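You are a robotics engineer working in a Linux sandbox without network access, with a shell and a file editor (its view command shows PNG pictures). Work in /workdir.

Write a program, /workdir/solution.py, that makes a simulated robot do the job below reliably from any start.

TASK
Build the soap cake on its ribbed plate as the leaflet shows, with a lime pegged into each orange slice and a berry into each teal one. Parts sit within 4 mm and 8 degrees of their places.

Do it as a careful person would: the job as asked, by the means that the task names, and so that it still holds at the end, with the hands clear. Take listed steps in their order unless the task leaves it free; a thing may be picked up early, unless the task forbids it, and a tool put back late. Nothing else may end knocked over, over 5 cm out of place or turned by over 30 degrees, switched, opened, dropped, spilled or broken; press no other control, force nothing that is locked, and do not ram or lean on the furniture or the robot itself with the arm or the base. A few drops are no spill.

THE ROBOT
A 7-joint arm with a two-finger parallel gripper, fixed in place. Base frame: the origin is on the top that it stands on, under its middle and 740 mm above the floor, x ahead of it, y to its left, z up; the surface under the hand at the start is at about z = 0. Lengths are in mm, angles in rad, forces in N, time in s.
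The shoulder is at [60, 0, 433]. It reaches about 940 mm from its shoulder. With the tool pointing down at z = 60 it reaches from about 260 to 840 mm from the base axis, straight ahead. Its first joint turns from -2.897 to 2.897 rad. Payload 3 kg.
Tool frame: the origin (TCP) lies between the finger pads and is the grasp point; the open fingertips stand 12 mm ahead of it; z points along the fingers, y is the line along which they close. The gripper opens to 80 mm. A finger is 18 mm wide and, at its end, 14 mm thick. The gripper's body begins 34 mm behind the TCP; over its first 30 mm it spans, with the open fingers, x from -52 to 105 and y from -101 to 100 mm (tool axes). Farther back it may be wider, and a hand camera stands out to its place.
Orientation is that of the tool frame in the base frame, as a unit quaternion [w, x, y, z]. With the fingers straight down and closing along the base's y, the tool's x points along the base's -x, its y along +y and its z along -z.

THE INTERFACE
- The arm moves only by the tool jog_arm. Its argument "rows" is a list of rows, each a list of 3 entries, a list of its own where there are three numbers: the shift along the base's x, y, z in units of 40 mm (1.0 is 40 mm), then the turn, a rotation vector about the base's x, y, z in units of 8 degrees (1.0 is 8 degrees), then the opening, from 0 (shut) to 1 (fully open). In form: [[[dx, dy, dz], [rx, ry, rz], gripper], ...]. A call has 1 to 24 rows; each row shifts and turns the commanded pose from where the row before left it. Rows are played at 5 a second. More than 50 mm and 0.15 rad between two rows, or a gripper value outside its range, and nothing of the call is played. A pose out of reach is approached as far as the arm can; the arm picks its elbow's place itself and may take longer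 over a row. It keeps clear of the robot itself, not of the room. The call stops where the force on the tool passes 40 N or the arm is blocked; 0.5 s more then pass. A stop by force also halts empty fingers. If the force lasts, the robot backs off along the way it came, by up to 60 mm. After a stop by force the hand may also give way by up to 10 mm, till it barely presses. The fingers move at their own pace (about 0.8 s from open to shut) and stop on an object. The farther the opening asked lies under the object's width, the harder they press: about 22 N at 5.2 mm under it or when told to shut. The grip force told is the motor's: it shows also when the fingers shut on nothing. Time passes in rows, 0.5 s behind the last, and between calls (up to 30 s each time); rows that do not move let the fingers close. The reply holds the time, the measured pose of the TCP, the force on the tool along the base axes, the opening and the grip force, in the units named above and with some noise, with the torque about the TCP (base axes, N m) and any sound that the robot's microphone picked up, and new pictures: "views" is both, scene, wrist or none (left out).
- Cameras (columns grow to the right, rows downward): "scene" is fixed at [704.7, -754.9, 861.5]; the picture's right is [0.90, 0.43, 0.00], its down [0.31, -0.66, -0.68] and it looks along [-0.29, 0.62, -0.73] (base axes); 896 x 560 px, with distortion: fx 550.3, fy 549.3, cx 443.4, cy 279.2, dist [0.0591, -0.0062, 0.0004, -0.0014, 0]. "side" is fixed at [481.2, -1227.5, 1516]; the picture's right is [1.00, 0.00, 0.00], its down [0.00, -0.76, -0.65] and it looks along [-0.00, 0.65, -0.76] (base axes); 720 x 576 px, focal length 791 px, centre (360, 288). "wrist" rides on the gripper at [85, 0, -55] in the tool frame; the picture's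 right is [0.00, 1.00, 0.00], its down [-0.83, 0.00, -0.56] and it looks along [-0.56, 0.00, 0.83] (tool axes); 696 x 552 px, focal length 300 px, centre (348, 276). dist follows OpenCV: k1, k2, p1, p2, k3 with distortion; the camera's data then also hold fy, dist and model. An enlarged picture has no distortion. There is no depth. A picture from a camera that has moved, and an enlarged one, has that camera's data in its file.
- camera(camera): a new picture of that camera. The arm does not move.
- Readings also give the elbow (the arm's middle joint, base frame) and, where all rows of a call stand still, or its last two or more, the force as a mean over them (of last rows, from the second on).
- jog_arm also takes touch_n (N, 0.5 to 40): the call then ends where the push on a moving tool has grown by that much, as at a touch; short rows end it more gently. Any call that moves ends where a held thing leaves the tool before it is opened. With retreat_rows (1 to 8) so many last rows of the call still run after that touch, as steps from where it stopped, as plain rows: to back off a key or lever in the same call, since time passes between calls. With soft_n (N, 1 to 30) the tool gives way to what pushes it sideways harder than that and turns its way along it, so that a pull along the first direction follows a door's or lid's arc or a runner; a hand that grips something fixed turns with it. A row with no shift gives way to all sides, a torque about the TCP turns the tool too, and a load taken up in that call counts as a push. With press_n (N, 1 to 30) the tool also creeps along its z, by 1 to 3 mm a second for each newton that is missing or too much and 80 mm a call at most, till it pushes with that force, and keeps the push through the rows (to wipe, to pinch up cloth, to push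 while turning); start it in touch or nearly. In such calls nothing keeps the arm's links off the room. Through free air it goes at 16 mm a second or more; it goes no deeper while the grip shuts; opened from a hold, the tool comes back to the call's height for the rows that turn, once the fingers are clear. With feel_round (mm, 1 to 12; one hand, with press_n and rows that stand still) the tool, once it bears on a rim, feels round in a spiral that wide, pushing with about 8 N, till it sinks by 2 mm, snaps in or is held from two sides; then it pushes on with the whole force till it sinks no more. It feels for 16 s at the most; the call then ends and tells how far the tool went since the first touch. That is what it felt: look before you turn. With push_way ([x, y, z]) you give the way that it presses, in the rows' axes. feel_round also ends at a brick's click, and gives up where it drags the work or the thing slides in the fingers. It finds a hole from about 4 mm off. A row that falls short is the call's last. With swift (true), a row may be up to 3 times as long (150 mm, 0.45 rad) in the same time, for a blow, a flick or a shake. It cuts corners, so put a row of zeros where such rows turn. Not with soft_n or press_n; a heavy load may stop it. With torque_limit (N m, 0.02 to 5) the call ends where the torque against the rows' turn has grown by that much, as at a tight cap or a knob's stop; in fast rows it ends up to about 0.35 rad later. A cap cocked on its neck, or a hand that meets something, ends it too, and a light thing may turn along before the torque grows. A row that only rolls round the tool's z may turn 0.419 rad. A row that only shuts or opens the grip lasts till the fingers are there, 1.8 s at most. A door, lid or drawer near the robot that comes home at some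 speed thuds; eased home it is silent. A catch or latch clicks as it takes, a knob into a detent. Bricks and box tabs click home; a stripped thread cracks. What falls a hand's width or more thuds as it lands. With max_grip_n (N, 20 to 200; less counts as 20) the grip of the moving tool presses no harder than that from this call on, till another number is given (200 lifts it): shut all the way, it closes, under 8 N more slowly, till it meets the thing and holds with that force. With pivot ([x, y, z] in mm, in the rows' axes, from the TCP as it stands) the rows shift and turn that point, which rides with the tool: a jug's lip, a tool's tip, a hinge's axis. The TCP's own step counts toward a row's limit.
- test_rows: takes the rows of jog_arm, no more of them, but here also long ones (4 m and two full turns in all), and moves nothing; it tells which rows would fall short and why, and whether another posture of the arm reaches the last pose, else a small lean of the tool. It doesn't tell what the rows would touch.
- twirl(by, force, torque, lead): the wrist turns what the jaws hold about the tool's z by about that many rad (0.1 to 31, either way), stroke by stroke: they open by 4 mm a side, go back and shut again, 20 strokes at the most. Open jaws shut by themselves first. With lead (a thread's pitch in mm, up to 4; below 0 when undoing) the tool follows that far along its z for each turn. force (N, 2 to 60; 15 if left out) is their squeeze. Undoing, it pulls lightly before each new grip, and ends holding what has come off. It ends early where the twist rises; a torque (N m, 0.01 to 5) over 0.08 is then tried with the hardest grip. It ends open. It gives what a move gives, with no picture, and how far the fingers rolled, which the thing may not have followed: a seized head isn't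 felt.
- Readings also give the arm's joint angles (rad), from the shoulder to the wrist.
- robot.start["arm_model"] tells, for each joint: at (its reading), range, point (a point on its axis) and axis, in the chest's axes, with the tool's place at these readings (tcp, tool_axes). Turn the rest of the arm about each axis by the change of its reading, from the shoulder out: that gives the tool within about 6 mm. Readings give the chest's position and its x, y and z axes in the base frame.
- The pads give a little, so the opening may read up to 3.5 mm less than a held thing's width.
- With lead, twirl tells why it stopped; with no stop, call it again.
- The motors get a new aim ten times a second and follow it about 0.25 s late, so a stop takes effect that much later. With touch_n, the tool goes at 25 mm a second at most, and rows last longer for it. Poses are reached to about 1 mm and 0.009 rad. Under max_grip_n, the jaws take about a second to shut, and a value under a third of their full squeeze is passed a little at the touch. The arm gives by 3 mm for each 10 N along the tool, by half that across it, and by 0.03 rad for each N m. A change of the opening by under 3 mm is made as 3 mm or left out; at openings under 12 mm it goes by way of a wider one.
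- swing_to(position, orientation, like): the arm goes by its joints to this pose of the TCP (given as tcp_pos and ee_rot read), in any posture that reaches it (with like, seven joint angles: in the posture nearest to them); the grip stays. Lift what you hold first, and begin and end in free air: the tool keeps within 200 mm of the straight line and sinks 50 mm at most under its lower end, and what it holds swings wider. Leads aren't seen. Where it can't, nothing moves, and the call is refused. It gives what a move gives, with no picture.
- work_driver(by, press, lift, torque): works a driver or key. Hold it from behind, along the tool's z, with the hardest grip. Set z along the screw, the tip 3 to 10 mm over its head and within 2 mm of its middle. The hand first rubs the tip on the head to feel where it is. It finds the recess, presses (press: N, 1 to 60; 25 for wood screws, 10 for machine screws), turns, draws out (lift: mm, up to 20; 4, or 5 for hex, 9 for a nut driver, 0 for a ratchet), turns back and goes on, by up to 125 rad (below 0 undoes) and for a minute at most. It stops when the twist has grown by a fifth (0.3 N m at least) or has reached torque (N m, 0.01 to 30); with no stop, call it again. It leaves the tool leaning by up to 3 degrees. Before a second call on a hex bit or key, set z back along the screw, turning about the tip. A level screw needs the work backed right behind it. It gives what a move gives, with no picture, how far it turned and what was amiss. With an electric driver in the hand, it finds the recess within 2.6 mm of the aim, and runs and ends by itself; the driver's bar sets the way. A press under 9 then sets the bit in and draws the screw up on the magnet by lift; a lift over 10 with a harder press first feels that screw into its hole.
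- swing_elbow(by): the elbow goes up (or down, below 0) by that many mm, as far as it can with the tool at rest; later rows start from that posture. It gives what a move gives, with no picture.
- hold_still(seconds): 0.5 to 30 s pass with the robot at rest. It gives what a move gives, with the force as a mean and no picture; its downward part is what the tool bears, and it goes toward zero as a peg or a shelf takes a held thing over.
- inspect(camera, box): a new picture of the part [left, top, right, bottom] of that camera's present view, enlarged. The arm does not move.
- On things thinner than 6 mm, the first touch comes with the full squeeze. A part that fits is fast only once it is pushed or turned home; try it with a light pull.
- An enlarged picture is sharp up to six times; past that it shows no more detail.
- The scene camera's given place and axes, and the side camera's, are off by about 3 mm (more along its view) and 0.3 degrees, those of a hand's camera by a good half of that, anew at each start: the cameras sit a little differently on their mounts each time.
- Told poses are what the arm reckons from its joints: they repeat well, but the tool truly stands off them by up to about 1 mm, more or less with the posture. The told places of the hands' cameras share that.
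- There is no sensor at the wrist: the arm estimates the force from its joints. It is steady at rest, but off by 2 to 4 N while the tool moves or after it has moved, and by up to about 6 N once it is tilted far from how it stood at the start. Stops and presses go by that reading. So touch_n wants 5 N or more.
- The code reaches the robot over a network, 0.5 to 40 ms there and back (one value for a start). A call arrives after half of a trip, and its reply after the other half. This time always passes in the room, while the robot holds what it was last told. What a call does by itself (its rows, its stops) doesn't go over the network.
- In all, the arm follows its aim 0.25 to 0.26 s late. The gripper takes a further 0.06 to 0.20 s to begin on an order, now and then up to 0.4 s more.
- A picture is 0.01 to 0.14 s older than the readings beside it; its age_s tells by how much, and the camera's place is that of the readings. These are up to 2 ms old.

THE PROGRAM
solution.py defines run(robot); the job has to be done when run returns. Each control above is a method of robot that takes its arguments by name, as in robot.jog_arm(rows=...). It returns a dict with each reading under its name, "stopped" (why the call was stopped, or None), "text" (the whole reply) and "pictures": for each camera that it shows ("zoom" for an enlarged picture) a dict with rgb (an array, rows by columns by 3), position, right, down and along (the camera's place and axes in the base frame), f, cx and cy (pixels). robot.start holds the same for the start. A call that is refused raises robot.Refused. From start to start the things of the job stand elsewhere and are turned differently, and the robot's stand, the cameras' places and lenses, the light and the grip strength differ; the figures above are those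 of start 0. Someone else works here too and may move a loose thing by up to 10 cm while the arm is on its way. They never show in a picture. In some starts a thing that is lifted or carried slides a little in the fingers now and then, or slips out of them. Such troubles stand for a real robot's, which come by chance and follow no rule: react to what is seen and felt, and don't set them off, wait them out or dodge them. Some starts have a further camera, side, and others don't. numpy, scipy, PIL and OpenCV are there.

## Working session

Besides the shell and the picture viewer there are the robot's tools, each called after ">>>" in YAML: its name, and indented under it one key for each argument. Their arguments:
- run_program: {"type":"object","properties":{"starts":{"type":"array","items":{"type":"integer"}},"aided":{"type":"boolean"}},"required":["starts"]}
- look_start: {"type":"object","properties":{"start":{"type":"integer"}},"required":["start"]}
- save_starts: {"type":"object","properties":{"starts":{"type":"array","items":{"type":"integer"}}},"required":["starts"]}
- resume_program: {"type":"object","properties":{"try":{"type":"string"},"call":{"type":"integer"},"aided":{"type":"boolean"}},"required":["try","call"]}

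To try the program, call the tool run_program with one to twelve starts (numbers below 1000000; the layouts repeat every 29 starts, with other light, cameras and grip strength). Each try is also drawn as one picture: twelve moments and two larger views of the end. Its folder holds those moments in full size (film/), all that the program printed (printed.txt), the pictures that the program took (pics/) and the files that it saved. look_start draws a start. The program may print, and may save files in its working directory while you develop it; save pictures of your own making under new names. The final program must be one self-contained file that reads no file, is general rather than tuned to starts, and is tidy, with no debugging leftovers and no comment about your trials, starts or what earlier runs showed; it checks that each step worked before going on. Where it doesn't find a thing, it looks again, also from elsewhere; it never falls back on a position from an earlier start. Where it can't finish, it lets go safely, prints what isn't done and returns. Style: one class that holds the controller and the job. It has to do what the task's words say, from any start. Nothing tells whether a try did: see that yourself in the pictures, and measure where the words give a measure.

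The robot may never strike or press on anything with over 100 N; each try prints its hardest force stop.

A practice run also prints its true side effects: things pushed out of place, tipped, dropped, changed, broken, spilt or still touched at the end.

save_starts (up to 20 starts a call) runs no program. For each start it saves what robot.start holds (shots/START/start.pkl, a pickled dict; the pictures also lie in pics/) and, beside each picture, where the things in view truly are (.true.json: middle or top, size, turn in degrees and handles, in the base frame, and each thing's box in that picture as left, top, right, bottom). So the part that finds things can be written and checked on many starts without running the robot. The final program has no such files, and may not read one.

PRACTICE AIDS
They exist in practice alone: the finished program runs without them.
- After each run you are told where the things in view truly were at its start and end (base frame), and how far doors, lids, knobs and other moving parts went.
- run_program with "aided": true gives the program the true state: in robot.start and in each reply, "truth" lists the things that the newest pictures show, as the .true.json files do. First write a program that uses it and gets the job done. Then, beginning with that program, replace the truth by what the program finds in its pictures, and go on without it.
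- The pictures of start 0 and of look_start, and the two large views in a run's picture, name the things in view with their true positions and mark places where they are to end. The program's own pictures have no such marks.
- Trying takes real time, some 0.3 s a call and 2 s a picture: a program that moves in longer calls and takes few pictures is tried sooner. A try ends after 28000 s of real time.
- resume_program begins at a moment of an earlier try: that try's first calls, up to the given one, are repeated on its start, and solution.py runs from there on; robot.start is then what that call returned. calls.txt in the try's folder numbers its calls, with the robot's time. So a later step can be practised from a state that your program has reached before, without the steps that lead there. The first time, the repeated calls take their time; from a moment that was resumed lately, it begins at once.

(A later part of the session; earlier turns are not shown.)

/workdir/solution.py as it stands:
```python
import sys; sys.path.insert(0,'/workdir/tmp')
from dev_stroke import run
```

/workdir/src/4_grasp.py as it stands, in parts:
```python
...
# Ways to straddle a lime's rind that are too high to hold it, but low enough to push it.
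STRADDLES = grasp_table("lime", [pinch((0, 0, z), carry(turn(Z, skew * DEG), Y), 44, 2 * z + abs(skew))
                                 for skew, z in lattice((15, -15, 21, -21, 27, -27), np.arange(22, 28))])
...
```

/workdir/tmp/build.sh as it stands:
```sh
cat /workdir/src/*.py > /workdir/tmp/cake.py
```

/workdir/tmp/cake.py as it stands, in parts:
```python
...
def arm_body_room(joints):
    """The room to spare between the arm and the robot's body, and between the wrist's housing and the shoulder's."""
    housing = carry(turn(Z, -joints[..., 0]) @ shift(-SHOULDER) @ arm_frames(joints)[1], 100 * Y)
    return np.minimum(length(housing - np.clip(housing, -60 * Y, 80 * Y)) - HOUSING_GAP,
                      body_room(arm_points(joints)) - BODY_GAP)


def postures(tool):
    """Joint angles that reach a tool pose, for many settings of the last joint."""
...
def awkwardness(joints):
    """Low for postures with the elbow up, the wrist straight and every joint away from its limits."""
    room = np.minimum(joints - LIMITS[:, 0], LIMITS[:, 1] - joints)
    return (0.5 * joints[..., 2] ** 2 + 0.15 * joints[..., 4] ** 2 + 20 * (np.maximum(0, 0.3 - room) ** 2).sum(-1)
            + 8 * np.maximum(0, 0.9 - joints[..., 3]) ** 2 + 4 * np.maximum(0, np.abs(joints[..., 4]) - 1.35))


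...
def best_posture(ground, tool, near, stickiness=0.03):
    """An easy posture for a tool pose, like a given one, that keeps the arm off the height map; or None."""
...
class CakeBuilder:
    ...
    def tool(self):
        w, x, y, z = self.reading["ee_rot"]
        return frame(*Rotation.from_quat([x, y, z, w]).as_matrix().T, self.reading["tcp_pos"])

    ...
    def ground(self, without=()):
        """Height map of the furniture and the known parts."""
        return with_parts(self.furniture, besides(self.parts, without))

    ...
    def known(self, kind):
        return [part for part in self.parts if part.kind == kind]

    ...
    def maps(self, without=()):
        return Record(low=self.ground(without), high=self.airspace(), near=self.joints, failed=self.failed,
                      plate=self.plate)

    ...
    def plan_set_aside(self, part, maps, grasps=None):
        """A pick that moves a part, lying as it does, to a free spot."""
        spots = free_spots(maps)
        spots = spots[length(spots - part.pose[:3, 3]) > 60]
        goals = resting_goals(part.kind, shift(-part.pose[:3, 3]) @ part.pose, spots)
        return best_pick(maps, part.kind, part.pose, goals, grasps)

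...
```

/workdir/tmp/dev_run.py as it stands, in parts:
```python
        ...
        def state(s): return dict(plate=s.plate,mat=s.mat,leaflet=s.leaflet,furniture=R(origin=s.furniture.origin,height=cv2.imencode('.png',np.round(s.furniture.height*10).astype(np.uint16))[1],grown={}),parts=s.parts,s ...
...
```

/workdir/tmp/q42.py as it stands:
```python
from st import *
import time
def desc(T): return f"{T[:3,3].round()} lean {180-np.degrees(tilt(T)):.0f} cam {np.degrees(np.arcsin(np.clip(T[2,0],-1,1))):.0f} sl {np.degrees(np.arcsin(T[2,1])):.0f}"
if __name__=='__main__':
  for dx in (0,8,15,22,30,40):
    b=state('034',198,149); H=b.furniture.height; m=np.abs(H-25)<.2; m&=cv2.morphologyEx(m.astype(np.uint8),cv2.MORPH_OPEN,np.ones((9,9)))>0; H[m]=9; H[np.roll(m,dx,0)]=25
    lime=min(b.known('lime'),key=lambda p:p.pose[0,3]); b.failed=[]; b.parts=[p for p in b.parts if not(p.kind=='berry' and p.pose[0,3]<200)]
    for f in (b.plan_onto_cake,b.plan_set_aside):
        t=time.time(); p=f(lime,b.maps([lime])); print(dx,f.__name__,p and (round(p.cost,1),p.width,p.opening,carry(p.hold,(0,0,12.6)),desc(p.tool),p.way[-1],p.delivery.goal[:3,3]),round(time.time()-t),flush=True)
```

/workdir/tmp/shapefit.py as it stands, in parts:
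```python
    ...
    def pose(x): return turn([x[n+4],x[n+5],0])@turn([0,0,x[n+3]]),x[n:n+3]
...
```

>>> resume_program:
  try: "036_start53"
  call: 150

```text
start 53: the program ran to its end; ended at 158 s after 18 calls; force stops 0; side effects: none; picture: runs/043_start53/film.png
truly, at the start (base frame, mm): lemongrass soap slice middle [205.0, 355.0, 29.0], turned -180.0 degrees; pegged soap lime middle [166.0, -6.0, 25.0], turned 15.0 degrees; mint soap slice middle [174.0, 437.0, 29.0], turned 2.0 degrees; soap berry middle [177.0, -97.0, 26.0], turned 36.0 degrees; lemongrass soap slice middle [467.0, 531.0, 29.0], turned 2.0 degrees; pegged soap lime middle [257.0, -144.0, 25.0], turned -158.0 degrees; mint soap slice middle [172.0, 592.0, 29.0], turned -35.0 degrees; soap berry middle [442.0, 287.0, 26.0], turned 174.0 degrees; lemongrass soap slice middle [311.0, 488.0, 29.0], turned -6.0 degrees; pegged soap lime middle [391.0, 65.0, 25.0], turned 73.0 degrees; mint soap slice middle [432.0, 403.0, 29.0], turned -72.0 degrees; soap berry middle [456.0, -46.0, 26.0], turned -88.0 degrees; lemongrass soap slice middle [285.0, 347.0, 29.0], turned 57.0 degrees; pegged soap lime middle [423.0, 222.0, 25.0], turned -179.0 degrees; mint soap slice middle [316.0, 632.0, 24.0], turned -7.0 degrees; soap berry middle [443.0, -2.0, 26.0], turned 151.0 degrees
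truly, at the end (base frame, mm): lemongrass soap slice middle [205.0, 355.0, 29.0], turned -180.0 degrees; pegged soap lime middle [164.0, 18.0, 16.0], turned -113.0 degrees; mint soap slice middle [174.0, 437.0, 29.0], turned 2.0 degrees; soap berry middle [177.0, -97.0, 26.0], turned 36.0 degrees; lemongrass soap slice middle [467.0, 531.0, 29.0], turned 2.0 degrees; mint soap slice middle [172.0, 592.0, 29.0], turned -35.0 degrees; soap berry middle [442.0, 287.0, 26.0], turned 174.0 degrees; lemongrass soap slice middle [311.0, 488.0, 29.0], turned -6.0 degrees; pegged soap lime middle [391.0, 65.0, 25.0], turned 73.0 degrees; mint soap slice middle [432.0, 403.0, 29.0], turned -72.0 degrees; soap berry middle [456.0, -46.0, 26.0], turned -88.0 degrees; lemongrass soap slice middle [285.0, 347.0, 29.0], turned 57.0 degrees; pegged soap lime middle [423.0, 222.0, 25.0], turned -179.0 degrees; mint soap slice middle [316.0, 632.0, 24.0], turned -7.0 degrees; soap berry middle [443.0, -2.0, 26.0], turned 151.0 degrees; round rose soap middle [387.0, 535.0, 38.0], turned -90.0 degrees
[178.7 -10.3  41.9] None [-0.34377561 -0.9390456   0.00341856]
```

View /workdir/runs/043_start53/sheet.png

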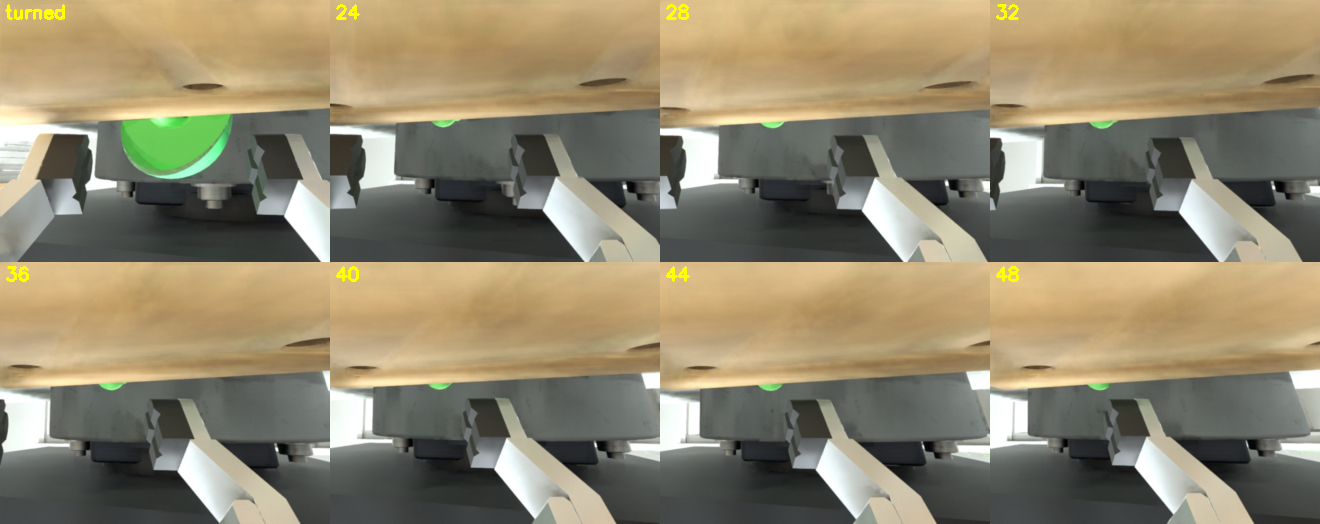

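```bash
cd /workdir/tmp; sed -i 's/Y), 44, 2 \* z + abs(skew))/Y), 47, 2 * z + abs(skew))/' ../src/4_grasp.py; sh build.sh; python - <<'E'
from q42 import *
b=state('041',147,22); berry=min(b.known('berry'),key=lambda p:p.pose[0,3]); print(len(b.failed),b.joints)
T=b.failed[0]; print(desc(T),T[:3,0])
O=postures(T); O=O[np.argsort(awkwardness(O))]
for j in O[np.linspace(0,len(O)-1,14).astype(int)]: print(j,awkwardness(j).round(2),arm_body_room(j).round(1))
b=state('041',147,20); print(b.joints)
berry=min(b.known('berry'),key=lambda p:p.pose[0,3]);p=b.plan_set_aside(berry,b.maps([berry])); print(p.cost,desc(p.tool),p.tool[:3,0],p.hover,best_posture(b.ground([berry]),p.tool,b.joints))
E
grep -h "PICK berry \[ 20" -A3 ../runs/0[23]*_start{147,118,89,60,31}/log.txt 2>/dev/null | cut -c1-140 | head -12; grep -B3 -A3 "PICK berry" ../runs/041_start147/log.txt | head -8 | cut -c1-400
```

```text
1 [-1.5   0.69  1.    2.79  1.96 -0.52 -1.58]
[ 210. -105.   41.] lean 15 cam 15 sl 0 [-0.63  0.74  0.26]
[-0.44  0.73 -0.45  2.83 -1.28 -0.32  1.27] 0.72 -14.8
[-0.52  0.69 -0.37  2.87 -1.12 -0.27  1.1 ] 0.84 -24.3
[-0.57  0.67 -0.31  2.9  -0.96 -0.24  0.95] 1.01 -28.3
[-0.61  0.65 -0.24  2.94 -0.74 -0.23  0.76] 1.26 -26.2
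[-1.29  0.9   0.72  2.78  1.39 -0.51 -1.14] 1.99 8.1
[-1.55  0.71  0.38  2.79 -1.76  0.34  1.44] 2.31 0.0
[-0.85  0.68 -0.14  2.71 -1.88 -0.06  1.77] 2.67 33.6
[-2.22  1.03  0.76  2.83 -1.86  0.88  1.27] 3.19 -14.8
[-0.78  0.7  -0.18  2.67 -2.02 -0.11  1.94] 3.95 35.6
[ 2.15 -0.72 -2.63  2.86  1.15 -0.27 -0.8 ] 4.39 -19.7
[-0.76  0.71  0.31  2.63  2.17 -0.13 -1.79] 4.98 35.6
[-0.76  0.72  0.3   2.62  2.2  -0.13 -1.83] 5.43 35.6
[ 2.59 -0.68  2.81  2.89 -1.02 -0.25  1.  ] 6.08 -26.8
[ 1.5   1.63 -0.8   2.91  2.19  1.68 -0.6 ] 7.23 -27.9
[-0.43  0.23  0.1   2.47 -0.06  0.37 -3.03]
1.4825650423381054 [ 210. -106.   41.] lean 15 cam 15 sl -0 [-0.59  0.76  0.26] [-1.51  0.7   1.01  2.79  1.95 -0.53 -1.58] [-1.23  0.85  0.67  2.8   1.36 -0.43 -1.04]
   812 PICK berry [ 208.5 -103.7   26.1] t0 h1 cost 1.6 w20/46 [ 210. -105.   41.] lean 15 cam 15 sl -0  -> [630. 237.   9.] t0 l15 10s #133
   828   fit reach_for berry #134 d [0.2 0.1 0. ] r [-0.   0.   0.3] sup 1.00
   828   test_rows would fall short: row 1, 2 (row 1: the arm would meet the robot's body; short by 9.0 mm and 0.0 rad; another posture of t
   828 ### Setback: the arm cannot go straight down here.
   828 PICK berry [ 208.6 -103.6   26.1] t0 h2 cost 3.3 w20/46 [ 213. -103.   40.] lean 15 cam 15 sl -0 way [44.  1.] -> [ 325. -308.    9.]
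   841   REFUSED swing_to it found no way there; nothing moved [-1.01, 0.27, 0.22, 2.88, -1.44, 0.1, 0.96] [-1.53, 0.3, 0.79, 2.95, -1.18, 0
   845   fit reach_for berry #136 d [-0.3 -0.1  0.1] r [ 0.   0.  -0.8] sup 1.01
   853   descend  to 0.0 short -0.2 err [0.1 0.4] 0.5deg F [-0.6 -0.9  0.8] 
   110 survey 17 plate [465.   86.7] corr [-1.   2.5  0.8] gains [0.9 0.9 0.9]
   110 SEARCH [505.  46.   0.] {'lime': 1}
   153   rec lime [ 465.1 -132.3   25.6] t0 h35 sup 0.85 n3 #19
   153 PICK berry [ 208.4 -103.7   25.9] t0 h2 cost 1.5 w20/46 [ 210. -106.   41.] lean 15 cam 15 sl -0  -> [ 325. -308.    9.] t0 l15 7s #20 call 154
   165   fit reach_for berry #21 d [-0.1  0.3  0. ] r [ 0.  -0.   2.8] sup 0.98
   165   test_rows would fall short: row 1, 2 (row 1: the arm would meet the robot's body; short by 10.0 mm and 0.0 rad; another posture of the arm reaches the last pose)
   165 ### Setback: the arm cannot go straight down here.
   165 PICK berry [ 208.3 -103.4   25.9] t0 h4 cost 3.8 w20/28 [ 205. -105.   37.] lean 22 cam 22 sl 0  -> [560. 277.   9.] t0 l22 5s #22 call 160
```

```bash
cd /workdir; python tmp/lint.py | tail -5; cp tmp/wrap_run.py solution.py; cat solution.py; cat tmp/lg.py | head -30
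```

```text
unused ['run', '__init__']
1838 lines
import sys; sys.path.insert(0,'/workdir/tmp')
from dev_run import run
"""compact view of run logs: only anomalies. usage: lg.py RUN [starts...] [-a t0 t1]"""
import sys,glob,re
import numpy as np
def nums(s): return [float(x) for x in re.findall(r'-?\d+\.?\d*',s)]
def show(f):
    L=open(f).read().split('\n'); out=[]; lastpick=None; seen=False; prev=None; rep=0
    for l in L:
        b=l[7:]; flag=False
        if b.startswith('survey'): seen=True; flag=int(b.split()[1])!=18
        elif b.startswith('PICK'):
            lastpick=re.sub(r' +',' ',l); c=float(re.search(r'cost (\S+)',b)[1]); continue
        elif b.startswith('  fit'):
            m=re.search(r'fit (\S+) (\S+) #\d+ d \[(.*?)\] r \[(.*?)\] sup (\S+)',b); d=np.array(nums(m[3])); r=np.array(nums(m[4])); s=float(m[5])
            if m[2] in('core','berry','cream'): r=r[:2]
            flag=np.linalg.norm(d)>2 or np.linalg.norm(r)>4 or s<(0.45 if m[1]=='check_load' else 0.65)
        elif b.startswith('  hole'):
            flag='None' in b or np.linalg.norm(nums(b.split('[')[1]))>2
        elif b.startswith('  descend'):
            m=re.search(r'to (\S+) short (\S+)',b); flag=float(m[2])-float(m[1])>2.2
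        elif b.startswith('  rec'): flag=seen or float(re.search(r'sup (\S+)',b)[1])<0.6
        elif b.startswith('  closed'): flag=False
        elif b.startswith('  stopped'): flag='changed by as much' not in b
        elif b.startswith('INSPECT'): flag=False
        else: flag=bool(l.strip())
        if flag:
            key=re.sub(r'[-\d. ]+','',l)
            if key==prev:
                rep+=1
                if rep>1: lastpick=None; continue
            else:
```

>>> run_program:
  starts: [205,206,207,208,209,210,211,212,213,214,215,216]

```text
start 205: the program ran to its end; ended at 1404 s after 909 calls; force stops 0; side effects: none; picture: runs/044_start205/film.png
truly, at the start (base frame, mm): lemongrass soap slice middle [356.0, 219.0, 20.0], turned 63.0 degrees; pegged soap lime middle [160.0, -79.0, 25.0], turned 150.0 degrees; mint soap slice middle [776.0, 401.0, 24.0], turned -76.0 degrees; soap berry middle [209.0, -104.0, 26.0], turned -165.0 degrees; lemongrass soap slice middle [801.0, 114.0, 29.0], turned -132.0 degrees; pegged soap lime middle [224.0, -189.0, 25.0], turned 26.0 degrees; mint soap slice middle [578.0, 402.0, 24.0], turned 36.0 degrees; soap berry middle [503.0, -60.0, 26.0], turned 41.0 degrees; lemongrass soap slice middle [884.0, 211.0, 29.0], turned 28.0 degrees; pegged soap lime middle [445.0, -151.0, 16.0], turned -52.0 degrees; mint soap slice middle [641.0, 114.0, 29.0], turned 57.0 degrees; soap berry middle [395.0, -223.0, 26.0], turned 14.0 degrees; lemongrass soap slice middle [603.0, 182.0, 29.0], turned 135.0 degrees; pegged soap lime middle [465.0, -133.0, 25.0], turned 35.0 degrees; mint soap slice middle [691.0, 212.0, 29.0], turned -80.0 degrees; soap berry middle [554.0, 1.0, 26.0], turned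 103.0 degrees
truly, at the end (base frame, mm): lemongrass soap slice middle [506.0, 47.0, 45.0], turned -44.0 degrees; pegged soap lime middle [425.0, 128.0, 69.0], turned -135.0 degrees; mint soap slice middle [465.0, 142.0, 45.0], turned 90.0 degrees; soap berry middle [524.0, 86.0, 70.0], turned -130.0 degrees; lemongrass soap slice middle [426.0, 126.0, 45.0], turned 135.0 degrees; pegged soap lime middle [508.0, 45.0, 69.0], turned 45.0 degrees; mint soap slice middle [465.0, 31.0, 45.0], turned -90.0 degrees; soap berry middle [465.0, 28.0, 70.0], turned 120.0 degrees; lemongrass soap slice middle [427.0, 47.0, 45.0], turned -135.0 degrees; pegged soap lime middle [425.0, 45.0, 69.0], turned 135.0 degrees; mint soap slice middle [410.0, 86.0, 45.0], turned 180.0 degrees; soap berry middle [407.0, 86.0, 70.0], turned -9.0 degrees; lemongrass soap slice middle [505.0, 126.0, 45.0], turned 44.0 degrees; pegged soap lime middle [507.0, 128.0, 69.0], turned 134.0 degrees; mint soap slice middle [522.0, 86.0, 45.0], turned -1.0 degrees; soap berry middle [464.0, 144.0, 70.0], turned 175.0 degrees
377MB 1360s 2 setbacks; The cake is complete.

start 206: the program ran to its end; ended at 1271 s after 838 calls; force stops 0; side effects: none; picture: runs/044_start206/film.png
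truly, at the start (base frame, mm): lemongrass soap slice middle [464.0, 287.0, 24.0], turned 52.0 degrees; pegged soap lime middle [531.0, 220.0, 25.0], turned 87.0 degrees; mint soap slice middle [594.0, 410.0, 25.0], turned -39.0 degrees; soap berry middle [237.0, 117.0, 9.0], turned -137.0 degrees; lemongrass soap slice middle [877.0, 203.0, 29.0], turned 20.0 degrees; pegged soap lime middle [318.0, 139.0, 16.0], turned 81.0 degrees; mint soap slice middle [695.0, 433.0, 29.0], turned 164.0 degrees; soap berry middle [366.0, -48.0, 30.0], turned -135.0 degrees; lemongrass soap slice middle [789.0, 369.0, 27.0], turned 13.0 degrees; pegged soap lime middle [474.0, -168.0, 25.0], turned 173.0 degrees; mint soap slice middle [710.0, 85.0, 29.0], turned 133.0 degrees; soap berry middle [346.0, -267.0, 26.0], turned -51.0 degrees; lemongrass soap slice middle [603.0, 182.0, 29.0], turned 135.0 degrees; pegged soap lime middle [509.0, -98.0, 25.0], turned -7.0 degrees; mint soap slice middle [667.0, 246.0, 29.0], turned 135.0 degrees; soap berry middle [587.0, -7.0, 26.0], turned 108.0 degrees
truly, at the end (base frame, mm): lemongrass soap slice middle [426.0, 126.0, 45.0], turned 135.0 degrees; pegged soap lime middle [507.0, 128.0, 69.0], turned 135.0 degrees; mint soap slice middle [465.0, 31.0, 45.0], turned -90.0 degrees; soap berry middle [465.0, 27.0, 70.0], turned 33.0 degrees; lemongrass soap slice middle [425.0, 47.0, 45.0], turned -135.0 degrees; pegged soap lime middle [425.0, 128.0, 69.0], turned 44.0 degrees; mint soap slice middle [466.0, 142.0, 45.0], turned 90.0 degrees; soap berry middle [467.0, 145.0, 70.0], turned -45.0 degrees; lemongrass soap slice middle [505.0, 127.0, 45.0], turned 45.0 degrees; pegged soap lime middle [507.0, 44.0, 69.0], turned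 45.0 degrees; mint soap slice middle [410.0, 86.0, 45.0], turned -180.0 degrees; soap berry middle [407.0, 87.0, 70.0], turned 15.0 degrees; lemongrass soap slice middle [506.0, 46.0, 45.0], turned -44.0 degrees; pegged soap lime middle [424.0, 45.0, 69.0], turned -45.0 degrees; mint soap slice middle [521.0, 86.0, 45.0], turned 1.0 degrees; soap berry middle [522.0, 87.0, 70.0], turned 118.0 degrees
383MB 1330s 2 setbacks; The cake is complete.

start 207: the program ran to its end; ended at 1142 s after 778 calls; force stops 0; side effects: none; picture: runs/044_start207/film.png
truly, at the start (base frame, mm): lemongrass soap slice middle [517.0, 341.0, 24.0], turned -115.0 degrees; pegged soap lime middle [235.0, 18.0, 25.0], turned -143.0 degrees; mint soap slice middle [692.0, 300.0, 29.0], turned -31.0 degrees; soap berry middle [346.0, 135.0, 26.0], turned -123.0 degrees; lemongrass soap slice middle [767.0, 216.0, 29.0], turned 135.0 degrees; pegged soap lime middle [223.0, -70.0, 16.0], turned -137.0 degrees; mint soap slice middle [466.0, 424.0, 20.0], turned 41.0 degrees; soap berry middle [676.0, 32.0, 26.0], turned 97.0 degrees; lemongrass soap slice middle [766.0, 345.0, 29.0], turned 135.0 degrees; pegged soap lime middle [525.0, -51.0, 25.0], turned 55.0 degrees; mint soap slice middle [598.0, -1.0, 29.0], turned 127.0 degrees; soap berry middle [281.0, -190.0, 26.0], turned 60.0 degrees; lemongrass soap slice middle [688.0, 167.0, 29.0], turned 137.0 degrees; pegged soap lime middle [466.0, -121.0, 25.0], turned 176.0 degrees; mint soap slice middle [837.0, 294.0, 29.0], turned 109.0 degrees; soap berry middle [578.0, -81.0, 26.0], turned 178.0 degrees
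truly, at the end (base frame, mm): lemongrass soap slice middle [540.0, 83.0, 45.0], turned -45.0 degrees; pegged soap lime middle [459.0, 164.0, 69.0], turned -135.0 degrees; mint soap slice middle [500.0, 66.0, 45.0], turned -90.0 degrees; soap berry middle [501.0, 63.0, 70.0], turned -171.0 degrees; lemongrass soap slice middle [461.0, 162.0, 45.0], turned 135.0 degrees; pegged soap lime middle [541.0, 163.0, 69.0], turned 134.0 degrees; mint soap slice middle [501.0, 178.0, 45.0], turned 91.0 degrees; soap berry middle [559.0, 121.0, 70.0], turned 154.0 degrees; lemongrass soap slice middle [461.0, 83.0, 45.0], turned -135.0 degrees; pegged soap lime middle [460.0, 81.0, 69.0], turned 135.0 degrees; mint soap slice middle [445.0, 122.0, 45.0], turned -180.0 degrees; soap berry middle [443.0, 122.0, 70.0], turned 69.0 degrees; lemongrass soap slice middle [539.0, 161.0, 45.0], turned 45.0 degrees; pegged soap lime middle [543.0, 81.0, 69.0], turned -135.0 degrees; mint soap slice middle [557.0, 121.0, 45.0], turned 0.0 degrees; soap berry middle [501.0, 181.0, 70.0], turned -102.0 degrees
385MB 1153s 0 setbacks; The cake is complete.

start 208: the program ran to its end; ended at 1067 s after 762 calls; force stops 0; side effects: none; picture: runs/044_start208/film.png
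truly, at the start (base frame, mm): lemongrass soap slice middle [474.0, 481.0, 20.0], turned -108.0 degrees; pegged soap lime middle [235.0, -86.0, 25.0], turned 26.0 degrees; mint soap slice middle [703.0, 401.0, 29.0], turned -142.0 degrees; soap berry middle [234.0, 4.0, 26.0], turned -29.0 degrees; lemongrass soap slice middle [776.0, 201.0, 29.0], turned 22.0 degrees; pegged soap lime middle [269.0, 48.0, 25.0], turned -179.0 degrees; mint soap slice middle [766.0, 448.0, 29.0], turned -127.0 degrees; soap berry middle [506.0, -58.0, 26.0], turned -89.0 degrees; lemongrass soap slice middle [823.0, 315.0, 29.0], turned 166.0 degrees; pegged soap lime middle [362.0, -52.0, 29.0], turned -135.0 degrees; mint soap slice middle [737.0, 116.0, 29.0], turned -152.0 degrees; soap berry middle [414.0, -226.0, 26.0], turned 105.0 degrees; lemongrass soap slice middle [638.0, 217.0, 29.0], turned 135.0 degrees; pegged soap lime middle [546.0, -24.0, 25.0], turned -134.0 degrees; mint soap slice middle [703.0, 292.0, 29.0], turned -41.0 degrees; soap berry middle [649.0, 23.0, 26.0], turned 51.0 degrees
truly, at the end (base frame, mm): lemongrass soap slice middle [540.0, 162.0, 45.0], turned 45.0 degrees; pegged soap lime middle [461.0, 164.0, 69.0], turned 45.0 degrees; mint soap slice middle [501.0, 178.0, 45.0], turned 91.0 degrees; soap berry middle [501.0, 181.0, 70.0], turned 74.0 degrees; lemongrass soap slice middle [461.0, 82.0, 45.0], turned -135.0 degrees; pegged soap lime middle [541.0, 81.0, 69.0], turned 45.0 degrees; mint soap slice middle [557.0, 122.0, 45.0], turned 0.0 degrees; soap berry middle [443.0, 122.0, 70.0], turned -84.0 degrees; lemongrass soap slice middle [539.0, 83.0, 45.0], turned -45.0 degrees; pegged soap lime middle [459.0, 81.0, 69.0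], turned -45.0 degrees; mint soap slice middle [445.0, 122.0, 45.0], turned 180.0 degrees; soap berry middle [500.0, 62.0, 70.0], turned 157.0 degrees; lemongrass soap slice middle [462.0, 162.0, 45.0], turned 135.0 degrees; pegged soap lime middle [542.0, 164.0, 69.0], turned -45.0 degrees; mint soap slice middle [501.0, 65.0, 45.0], turned -91.0 degrees; soap berry middle [559.0, 123.0, 70.0], turned 86.0 degrees
378MB 1106s 0 setbacks; The cake is complete.

start 209: the program ran to its end; ended at 1156 s after 766 calls; force stops 0; side effects: none; picture: runs/044_start209/film.png
truly, at the start (base frame, mm): lemongrass soap slice middle [567.0, 413.0, 20.0], turned 52.0 degrees; pegged soap lime middle [207.0, -4.0, 13.0], turned 139.0 degrees; mint soap slice middle [546.0, 255.0, 29.0], turned 171.0 degrees; soap berry middle [221.0, -170.0, 26.0], turned 18.0 degrees; lemongrass soap slice middle [732.0, 181.0, 29.0], turned 135.0 degrees; pegged soap lime middle [222.0, 52.0, 16.0], turned 52.0 degrees; mint soap slice middle [665.0, 374.0, 29.0], turned 135.0 degrees; soap berry middle [431.0, -60.0, 26.0], turned -37.0 degrees; lemongrass soap slice middle [883.0, 216.0, 29.0], turned 79.0 degrees; pegged soap lime middle [496.0, -129.0, 25.0], turned 0.0 degrees; mint soap slice middle [558.0, -63.0, 29.0], turned 115.0 degrees; soap berry middle [380.0, -240.0, 26.0], turned -91.0 degrees; lemongrass soap slice middle [603.0, 182.0, 29.0], turned 135.0 degrees; pegged soap lime middle [419.0, -101.0, 29.0], turned -135.0 degrees; mint soap slice middle [817.0, 150.0, 29.0], turned 116.0 degrees; soap berry middle [445.0, -168.0, 26.0], turned 2.0 degrees
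truly, at the end (base frame, mm): lemongrass soap slice middle [504.0, 125.0, 45.0], turned 46.0 degrees; pegged soap lime middle [423.0, 128.0, 69.0], turned 45.0 degrees; mint soap slice middle [409.0, 86.0, 45.0], turned -180.0 degrees; soap berry middle [464.0, 27.0, 70.0], turned 34.0 degrees; lemongrass soap slice middle [425.0, 126.0, 45.0], turned 135.0 degrees; pegged soap lime middle [507.0, 44.0, 69.0], turned 46.0 degrees; mint soap slice middle [466.0, 142.0, 45.0], turned 90.0 degrees; soap berry middle [465.0, 145.0, 70.0], turned 43.0 degrees; lemongrass soap slice middle [505.0, 46.0, 45.0], turned -45.0 degrees; pegged soap lime middle [506.0, 127.0, 69.0], turned -45.0 degrees; mint soap slice middle [521.0, 86.0, 45.0], turned 0.0 degrees; soap berry middle [523.0, 86.0, 70.0], turned -95.0 degrees; lemongrass soap slice middle [426.0, 47.0, 45.0], turned -135.0 degrees; pegged soap lime middle [425.0, 46.0, 69.0], turned -45.0 degrees; mint soap slice middle [464.0, 30.0, 45.0], turned -90.0 degrees; soap berry middle [407.0, 86.0, 70.0], turned 71.0 degrees
373MB 1185s 0 setbacks; The cake is complete.

start 210: the program ran to its end; ended at 1226 s after 803 calls; force stops 0; side effects: none; picture: runs/044_start210/film.png
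truly, at the start (base frame, mm): lemongrass soap slice middle [81.0, -379.0, 20.0], turned -40.0 degrees; pegged soap lime middle [287.0, -658.0, 25.0], turned 59.0 degrees; mint soap slice middle [124.0, -184.0, 25.0], turned 179.0 degrees; soap berry middle [165.0, -535.0, 26.0], turned 105.0 degrees; lemongrass soap slice middle [318.0, 21.0, 29.0], turned 1.0 degrees; pegged soap lime middle [239.0, -616.0, 29.0], turned 177.0 degrees; mint soap slice middle [221.0, 85.0, 29.0], turned 154.0 degrees; soap berry middle [371.0, -371.0, 18.0], turned -179.0 degrees; lemongrass soap slice middle [384.0, 122.0, 27.0], turned 168.0 degrees; pegged soap lime middle [293.0, -531.0, 29.0], turned -90.0 degrees; mint soap slice middle [439.0, -346.0, 29.0], turned 34.0 degrees; soap berry middle [424.0, -632.0, 26.0], turned -52.0 degrees; lemongrass soap slice middle [352.0, -140.0, 29.0], turned -34.0 degrees; pegged soap lime middle [431.0, -495.0, 25.0], turned -131.0 degrees; mint soap slice middle [298.0, -55.0, 29.0], turned -180.0 degrees; soap berry middle [368.0, -531.0, 30.0], turned -90.0 degrees
truly, at the end (base frame, mm): lemongrass soap slice middle [269.0, -254.0, 45.0], turned 90.0 degrees; pegged soap lime middle [268.0, -368.0, 69.0], turned 0.0 degrees; mint soap slice middle [229.0, -350.0, 45.0], turned -135.0 degrees; soap berry middle [310.0, -268.0, 70.0], turned 135.0 degrees; lemongrass soap slice middle [268.0, -365.0, 45.0], turned -90.0 degrees; pegged soap lime middle [325.0, -310.0, 69.0], turned -88.0 degrees; mint soap slice middle [228.0, -271.0, 45.0], turned 135.0 degrees; soap berry middle [226.0, -351.0, 70.0], turned -53.0 degrees; lemongrass soap slice middle [323.0, -310.0, 45.0], turned 0.0 degrees; pegged soap lime middle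 [210.0, -311.0, 69.0], turned -90.0 degrees; mint soap slice middle [308.0, -270.0, 45.0], turned 46.0 degrees; soap berry middle [227.0, -269.0, 70.0], turned -47.0 degrees; lemongrass soap slice middle [212.0, -310.0, 45.0], turned 179.0 degrees; pegged soap lime middle [269.0, -251.0, 69.0], turned 180.0 degrees; mint soap slice middle [308.0, -350.0, 45.0], turned -45.0 degrees; soap berry middle [310.0, -351.0, 70.0], turned -39.0 degrees
376MB 1238s 1 setbacks; The cake is complete.

start 211: the program ran to its end; ended at 1369 s after 908 calls; force stops 0; side effects: none; picture: runs/044_start211/film.png
truly, at the start (base frame, mm): lemongrass soap slice middle [432.0, 251.0, 25.0], turned -45.0 degrees; pegged soap lime middle [187.0, 11.0, 16.0], turned 140.0 degrees; mint soap slice middle [767.0, 398.0, 26.0], turned 141.0 degrees; soap berry middle [233.0, -155.0, 26.0], turned 115.0 degrees; lemongrass soap slice middle [836.0, 332.0, 26.0], turned 9.0 degrees; pegged soap lime middle [192.0, -125.0, 25.0], turned -46.0 degrees; mint soap slice middle [625.0, 346.0, 29.0], turned 48.0 degrees; soap berry middle [600.0, 48.0, 26.0], turned -142.0 degrees; lemongrass soap slice middle [730.0, 309.0, 29.0], turned 135.0 degrees; pegged soap lime middle [502.0, -122.0, 25.0], turned -153.0 degrees; mint soap slice middle [602.0, 157.0, 29.0], turned -70.0 degrees; soap berry middle [375.0, -213.0, 26.0], turned -92.0 degrees; lemongrass soap slice middle [563.0, -24.0, 29.0], turned 175.0 degrees; pegged soap lime middle [443.0, -207.0, 25.0], turned -24.0 degrees; mint soap slice middle [667.0, 246.0, 29.0], turned 135.0 degrees; soap berry middle [412.0, -166.0, 26.0], turned 79.0 degrees
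truly, at the end (base frame, mm): lemongrass soap slice middle [426.0, 46.0, 45.0], turned -135.0 degrees; pegged soap lime middle [424.0, 127.0, 69.0], turned -135.0 degrees; mint soap slice middle [521.0, 85.0, 45.0], turned 0.0 degrees; soap berry middle [466.0, 145.0, 70.0], turned -95.0 degrees; lemongrass soap slice middle [426.0, 125.0, 45.0], turned 135.0 degrees; pegged soap lime middle [506.0, 45.0, 69.0], turned -135.0 degrees; mint soap slice middle [466.0, 142.0, 45.0], turned 90.0 degrees; soap berry middle [523.0, 86.0, 70.0], turned -137.0 degrees; lemongrass soap slice middle [505.0, 126.0, 45.0], turned 45.0 degrees; pegged soap lime middle [507.0, 128.0, 69.0], turned -45.0 degrees; mint soap slice middle [409.0, 87.0, 45.0], turned -180.0 degrees; soap berry middle [464.0, 28.0, 70.0], turned -74.0 degrees; lemongrass soap slice middle [504.0, 47.0, 45.0], turned -44.0 degrees; pegged soap lime middle [425.0, 45.0, 69.0], turned 135.0 degrees; mint soap slice middle [465.0, 30.0, 45.0], turned -90.0 degrees; soap berry middle [406.0, 87.0, 70.0], turned 100.0 degrees
393MB 1302s 3 setbacks; The cake is complete.

start 212: the program did not end by itself; ended at 97 s after 116 calls; force stops 0; side effects: none; picture: runs/044_start212/film.png
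truly, at the start (base frame, mm): lemongrass soap slice middle [392.0, 422.0, 20.0], turned -123.0 degrees; pegged soap lime middle [342.0, 159.0, 16.0], turned -41.0 degrees; mint soap slice middle [546.0, 239.0, 29.0], turned -96.0 degrees; soap berry middle [281.0, 112.0, 17.0], turned 35.0 degrees; lemongrass soap slice middle [696.0, 209.0, 29.0], turned -66.0 degrees; pegged soap lime middle [226.0, -150.0, 25.0], turned -104.0 degrees; mint soap slice middle [697.0, 465.0, 27.0], turned 65.0 degrees; soap berry middle [454.0, -168.0, 26.0], turned 76.0 degrees; lemongrass soap slice middle [730.0, 309.0, 29.0], turned 135.0 degrees; pegged soap lime middle [527.0, -74.0, 25.0], turned 75.0 degrees; mint soap slice middle [586.0, -28.0, 29.0], turned 158.0 degrees; soap berry middle [398.0, -261.0, 26.0], turned -25.0 degrees; lemongrass soap slice middle [603.0, 182.0, 29.0], turned 135.0 degrees; pegged soap lime middle [409.0, -43.0, 25.0], turned -115.0 degrees; mint soap slice middle [828.0, 154.0, 29.0], turned 178.0 degrees; soap berry middle [469.0, -84.0, 26.0], turned 71.0 degrees
truly, at the end (base frame, mm): lemongrass soap slice middle [392.0, 422.0, 20.0], turned -123.0 degrees; pegged soap lime middle [342.0, 159.0, 16.0], turned -41.0 degrees; mint soap slice middle [546.0, 239.0, 29.0], turned -96.0 degrees; soap berry middle [281.0, 112.0, 17.0], turned 35.0 degrees; lemongrass soap slice middle [696.0, 209.0, 29.0], turned -66.0 degrees; pegged soap lime middle [226.0, -150.0, 25.0], turned -104.0 degrees; mint soap slice middle [697.0, 465.0, 27.0], turned 65.0 degrees; soap berry middle [454.0, -168.0, 26.0], turned 76.0 degrees; lemongrass soap slice middle [730.0, 309.0, 29.0], turned 135.0 degrees; pegged soap lime middle [527.0, -74.0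, 25.0], turned 75.0 degrees; mint soap slice middle [586.0, -28.0, 29.0], turned 158.0 degrees; soap berry middle [398.0, -261.0, 26.0], turned -25.0 degrees; lemongrass soap slice middle [603.0, 182.0, 29.0], turned 135.0 degrees; pegged soap lime middle [409.0, -43.0, 25.0], turned -115.0 degrees; mint soap slice middle [828.0, 154.0, 29.0], turned 178.0 degrees; soap berry middle [469.0, -84.0, 26.0], turned 71.0 degrees

start 213: the program ran to its end; ended at 1210 s after 806 calls; force stops 0; side effects: none; picture: runs/044_start213/film.png
truly, at the start (base frame, mm): lemongrass soap slice middle [556.0, 241.0, 29.0], turned 46.0 degrees; pegged soap lime middle [302.0, 118.0, 16.0], turned -150.0 degrees; mint soap slice middle [517.0, 342.0, 23.0], turned -147.0 degrees; soap berry middle [188.0, -52.0, 26.0], turned 7.0 degrees; lemongrass soap slice middle [834.0, 142.0, 29.0], turned 135.0 degrees; pegged soap lime middle [217.0, -159.0, 25.0], turned 114.0 degrees; mint soap slice middle [715.0, 432.0, 29.0], turned -178.0 degrees; soap berry middle [541.0, -117.0, 26.0], turned -13.0 degrees; lemongrass soap slice middle [789.0, 202.0, 29.0], turned 35.0 degrees; pegged soap lime middle [523.0, -42.0, 25.0], turned 48.0 degrees; mint soap slice middle [643.0, 41.0, 29.0], turned -85.0 degrees; soap berry middle [378.0, -267.0, 26.0], turned 33.0 degrees; lemongrass soap slice middle [603.0, 182.0, 29.0], turned 135.0 degrees; pegged soap lime middle [422.0, -50.0, 25.0], turned 37.0 degrees; mint soap slice middle [805.0, 361.0, 26.0], turned 140.0 degrees; soap berry middle [606.0, -19.0, 26.0], turned 132.0 degrees
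truly, at the end (base frame, mm): lemongrass soap slice middle [504.0, 126.0, 45.0], turned 45.0 degrees; pegged soap lime middle [506.0, 46.0, 69.0], turned 46.0 degrees; mint soap slice middle [464.0, 142.0, 45.0], turned 90.0 degrees; soap berry middle [464.0, 144.0, 70.0], turned -94.0 degrees; lemongrass soap slice middle [504.0, 47.0, 45.0], turned -45.0 degrees; pegged soap lime middle [425.0, 126.0, 69.0], turned 45.0 degrees; mint soap slice middle [409.0, 87.0, 45.0], turned -180.0 degrees; soap berry middle [407.0, 87.0, 70.0], turned 33.0 degrees; lemongrass soap slice middle [426.0, 47.0, 45.0], turned -135.0 degrees; pegged soap lime middle [506.0, 129.0, 69.0], turned 134.0 degrees; mint soap slice middle [522.0, 86.0, 45.0], turned 0.0 degrees; soap berry middle [465.0, 28.0, 70.0], turned 25.0 degrees; lemongrass soap slice middle [426.0, 125.0, 45.0], turned 135.0 degrees; pegged soap lime middle [424.0, 46.0, 69.0], turned 135.0 degrees; mint soap slice middle [465.0, 30.0, 45.0], turned -90.0 degrees; soap berry middle [524.0, 85.0, 70.0], turned 155.0 degrees
380MB 1246s 6 setbacks; The cake is complete.

start 214: the program ran to its end; ended at 1384 s after 923 calls; force stops 0; side effects: none; picture: runs/044_start214/film.png
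truly, at the start (base frame, mm): lemongrass soap slice middle [564.0, 208.0, 29.0], turned 81.0 degrees; pegged soap lime middle [228.0, 24.0, 16.0], turned -95.0 degrees; mint soap slice middle [392.0, 309.0, 20.0], turned -117.0 degrees; soap berry middle [233.0, -174.0, 26.0], turned 77.0 degrees; lemongrass soap slice middle [740.0, 169.0, 29.0], turned -10.0 degrees; pegged soap lime middle [380.0, 186.0, 16.0], turned -21.0 degrees; mint soap slice middle [666.0, 419.0, 29.0], turned 136.0 degrees; soap berry middle [453.0, -208.0, 26.0], turned 146.0 degrees; lemongrass soap slice middle [782.0, 340.0, 29.0], turned -38.0 degrees; pegged soap lime middle [394.0, -15.0, 25.0], turned 32.0 degrees; mint soap slice middle [628.0, 28.0, 29.0], turned 151.0 degrees; soap berry middle [328.0, -236.0, 26.0], turned 49.0 degrees; lemongrass soap slice middle [617.0, 147.0, 29.0], turned 136.0 degrees; pegged soap lime middle [451.0, -63.0, 16.0], turned -60.0 degrees; mint soap slice middle [667.0, 246.0, 29.0], turned 135.0 degrees; soap berry middle [402.0, -175.0, 26.0], turned -161.0 degrees
truly, at the end (base frame, mm): lemongrass soap slice middle [426.0, 47.0, 45.0], turned -134.0 degrees; pegged soap lime middle [426.0, 128.0, 69.0], turned 45.0 degrees; mint soap slice middle [466.0, 30.0, 45.0], turned -90.0 degrees; soap berry middle [467.0, 145.0, 70.0], turned -164.0 degrees; lemongrass soap slice middle [505.0, 46.0, 45.0], turned -45.0 degrees; pegged soap lime middle [424.0, 46.0, 69.0], turned -46.0 degrees; mint soap slice middle [466.0, 142.0, 45.0], turned 90.0 degrees; soap berry middle [524.0, 87.0, 70.0], turned -177.0 degrees; lemongrass soap slice middle [427.0, 126.0, 45.0], turned 135.0 degrees; pegged soap lime middle [507.0, 43.0, 69.0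], turned 45.0 degrees; mint soap slice middle [522.0, 86.0, 45.0], turned 0.0 degrees; soap berry middle [466.0, 28.0, 70.0], turned 176.0 degrees; lemongrass soap slice middle [505.0, 125.0, 45.0], turned 45.0 degrees; pegged soap lime middle [507.0, 128.0, 69.0], turned 134.0 degrees; mint soap slice middle [410.0, 87.0, 45.0], turned -180.0 degrees; soap berry middle [408.0, 86.0, 70.0], turned -94.0 degrees
382MB 1324s 3 setbacks; The cake is complete.

start 215: the program ran to its end; ended at 1409 s after 917 calls; force stops 0; side effects: none; picture: runs/044_start215/film.png
truly, at the start (base frame, mm): lemongrass soap slice middle [568.0, 190.0, 29.0], turned 117.0 degrees; pegged soap lime middle [179.0, -38.0, 25.0], turned 162.0 degrees; mint soap slice middle [347.0, 247.0, 20.0], turned 132.0 degrees; soap berry middle [174.0, -157.0, 18.0], turned -47.0 degrees; lemongrass soap slice middle [732.0, 181.0, 29.0], turned 135.0 degrees; pegged soap lime middle [224.0, 5.0, 25.0], turned 106.0 degrees; mint soap slice middle [426.0, 322.0, 20.0], turned -25.0 degrees; soap berry middle [403.0, -26.0, 26.0], turned 90.0 degrees; lemongrass soap slice middle [663.0, 225.0, 29.0], turned 35.0 degrees; pegged soap lime middle [379.0, -141.0, 29.0], turned 74.0 degrees; mint soap slice middle [662.0, 103.0, 29.0], turned 49.0 degrees; soap berry middle [250.0, -204.0, 26.0], turned -64.0 degrees; lemongrass soap slice middle [600.0, 2.0, 29.0], turned 70.0 degrees; pegged soap lime middle [438.0, -49.0, 16.0], turned -154.0 degrees; mint soap slice middle [805.0, 360.0, 26.0], turned 59.0 degrees; soap berry middle [507.0, -67.0, 26.0], turned -103.0 degrees
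truly, at the end (base frame, mm): lemongrass soap slice middle [505.0, 46.0, 45.0], turned -45.0 degrees; pegged soap lime middle [424.0, 127.0, 69.0], turned -135.0 degrees; mint soap slice middle [409.0, 85.0, 45.0], turned -179.0 degrees; soap berry middle [522.0, 85.0, 70.0], turned 53.0 degrees; lemongrass soap slice middle [426.0, 125.0, 45.0], turned 135.0 degrees; pegged soap lime middle [507.0, 45.0, 69.0], turned -135.0 degrees; mint soap slice middle [520.0, 86.0, 45.0], turned 0.0 degrees; soap berry middle [405.0, 85.0, 70.0], turned 94.0 degrees; lemongrass soap slice middle [505.0, 125.0, 45.0], turned 46.0 degrees; pegged soap lime middle [424.0, 45.0, 69.0], turned 135.0 degrees; mint soap slice middle [464.0, 142.0, 45.0], turned 90.0 degrees; soap berry middle [464.0, 28.0, 70.0], turned 35.0 degrees; lemongrass soap slice middle [426.0, 46.0, 45.0], turned -134.0 degrees; pegged soap lime middle [507.0, 127.0, 69.0], turned -45.0 degrees; mint soap slice middle [465.0, 30.0, 45.0], turned -90.0 degrees; soap berry middle [463.0, 144.0, 70.0], turned -30.0 degrees
373MB 1394s 0 setbacks; The cake is complete.

start 216: the program ran to its end; ended at 1222 s after 823 calls; force stops 0; side effects: none; picture: runs/044_start216/film.png
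truly, at the start (base frame, mm): lemongrass soap slice middle [697.0, 410.0, 29.0], turned 158.0 degrees; pegged soap lime middle [180.0, 6.0, 16.0], turned 85.0 degrees; mint soap slice middle [383.0, 323.0, 20.0], turned -37.0 degrees; soap berry middle [173.0, -116.0, 26.0], turned 163.0 degrees; lemongrass soap slice middle [741.0, 307.0, 29.0], turned -63.0 degrees; pegged soap lime middle [251.0, 26.0, 25.0], turned -22.0 degrees; mint soap slice middle [569.0, 319.0, 29.0], turned 134.0 degrees; soap berry middle [366.0, -48.0, 30.0], turned -135.0 degrees; lemongrass soap slice middle [846.0, 219.0, 29.0], turned -49.0 degrees; pegged soap lime middle [439.0, -37.0, 16.0], turned 115.0 degrees; mint soap slice middle [512.0, -71.0, 29.0], turned 137.0 degrees; soap berry middle [320.0, -215.0, 26.0], turned 161.0 degrees; lemongrass soap slice middle [692.0, 69.0, 29.0], turned -81.0 degrees; pegged soap lime middle [574.0, -44.0, 25.0], turned -139.0 degrees; mint soap slice middle [667.0, 246.0, 29.0], turned 135.0 degrees; soap berry middle [442.0, -137.0, 26.0], turned -64.0 degrees
truly, at the end (base frame, mm): lemongrass soap slice middle [504.0, 46.0, 45.0], turned -45.0 degrees; pegged soap lime middle [423.0, 128.0, 69.0], turned -134.0 degrees; mint soap slice middle [465.0, 30.0, 45.0], turned -90.0 degrees; soap berry middle [465.0, 29.0, 70.0], turned -142.0 degrees; lemongrass soap slice middle [425.0, 47.0, 45.0], turned -135.0 degrees; pegged soap lime middle [506.0, 44.0, 69.0], turned -135.0 degrees; mint soap slice middle [409.0, 86.0, 45.0], turned -179.0 degrees; soap berry middle [466.0, 146.0, 70.0], turned -142.0 degrees; lemongrass soap slice middle [425.0, 126.0, 45.0], turned 135.0 degrees; pegged soap lime middle [507.0, 127.0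, 69.0], turned 134.0 degrees; mint soap slice middle [521.0, 87.0, 45.0], turned 1.0 degrees; soap berry middle [524.0, 87.0, 70.0], turned -150.0 degrees; lemongrass soap slice middle [505.0, 126.0, 45.0], turned 45.0 degrees; pegged soap lime middle [424.0, 45.0, 69.0], turned -45.0 degrees; mint soap slice middle [465.0, 143.0, 45.0], turned 91.0 degrees; soap berry middle [406.0, 86.0, 70.0], turned -39.0 degrees
380MB 1243s 1 setbacks; The cake is complete.
```

```bash
cd /workdir; ls runs | tail -15; ls -la runs/044_start212; tail -5 runs/044_start212/calls.txt; cat runs/044_start212/printed.txt; tail -20 runs/044_start212/log.txt
```

```text
041_start53
042_start53
043_start53
044_start205
044_start206
044_start207
044_start208
044_start209
044_start210
044_start211
044_start212
044_start213
044_start214
044_start215
044_start216
total 1532
drwxr-xr-x   5 agent agent    4096 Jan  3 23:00 .
drwxr-xr-x 213 agent agent   12288 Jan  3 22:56 ..
-rw-r--r--   1 agent agent   94449 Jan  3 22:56 cake_used.py
-rw-r--r--   1 agent agent    2168 Jan  1  1970 calls.txt
drwxr-xr-x   2 agent agent    4096 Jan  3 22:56 dbg
drwxr-xr-x   2 agent agent    4096 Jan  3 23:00 film
-rw-r--r--   1 agent agent 1421504 Jan  1  1970 film.png
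-rw-r--r--   1 agent agent       0 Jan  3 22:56 log.txt
drwxr-xr-x   2 agent agent    4096 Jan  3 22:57 pics
-rw-r--r--   1 agent agent       0 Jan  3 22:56 printed.txt
-rw-r--r--   1 agent agent      70 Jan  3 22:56 solution.py
-rw-r--r--   1 agent agent    4213 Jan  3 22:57 swings.txt
112 92.2 s swing_to
113 93.2 s hold_still
114 93.2 s inspect
115 93.2 s inspect
116 96.7 s swing_to
```

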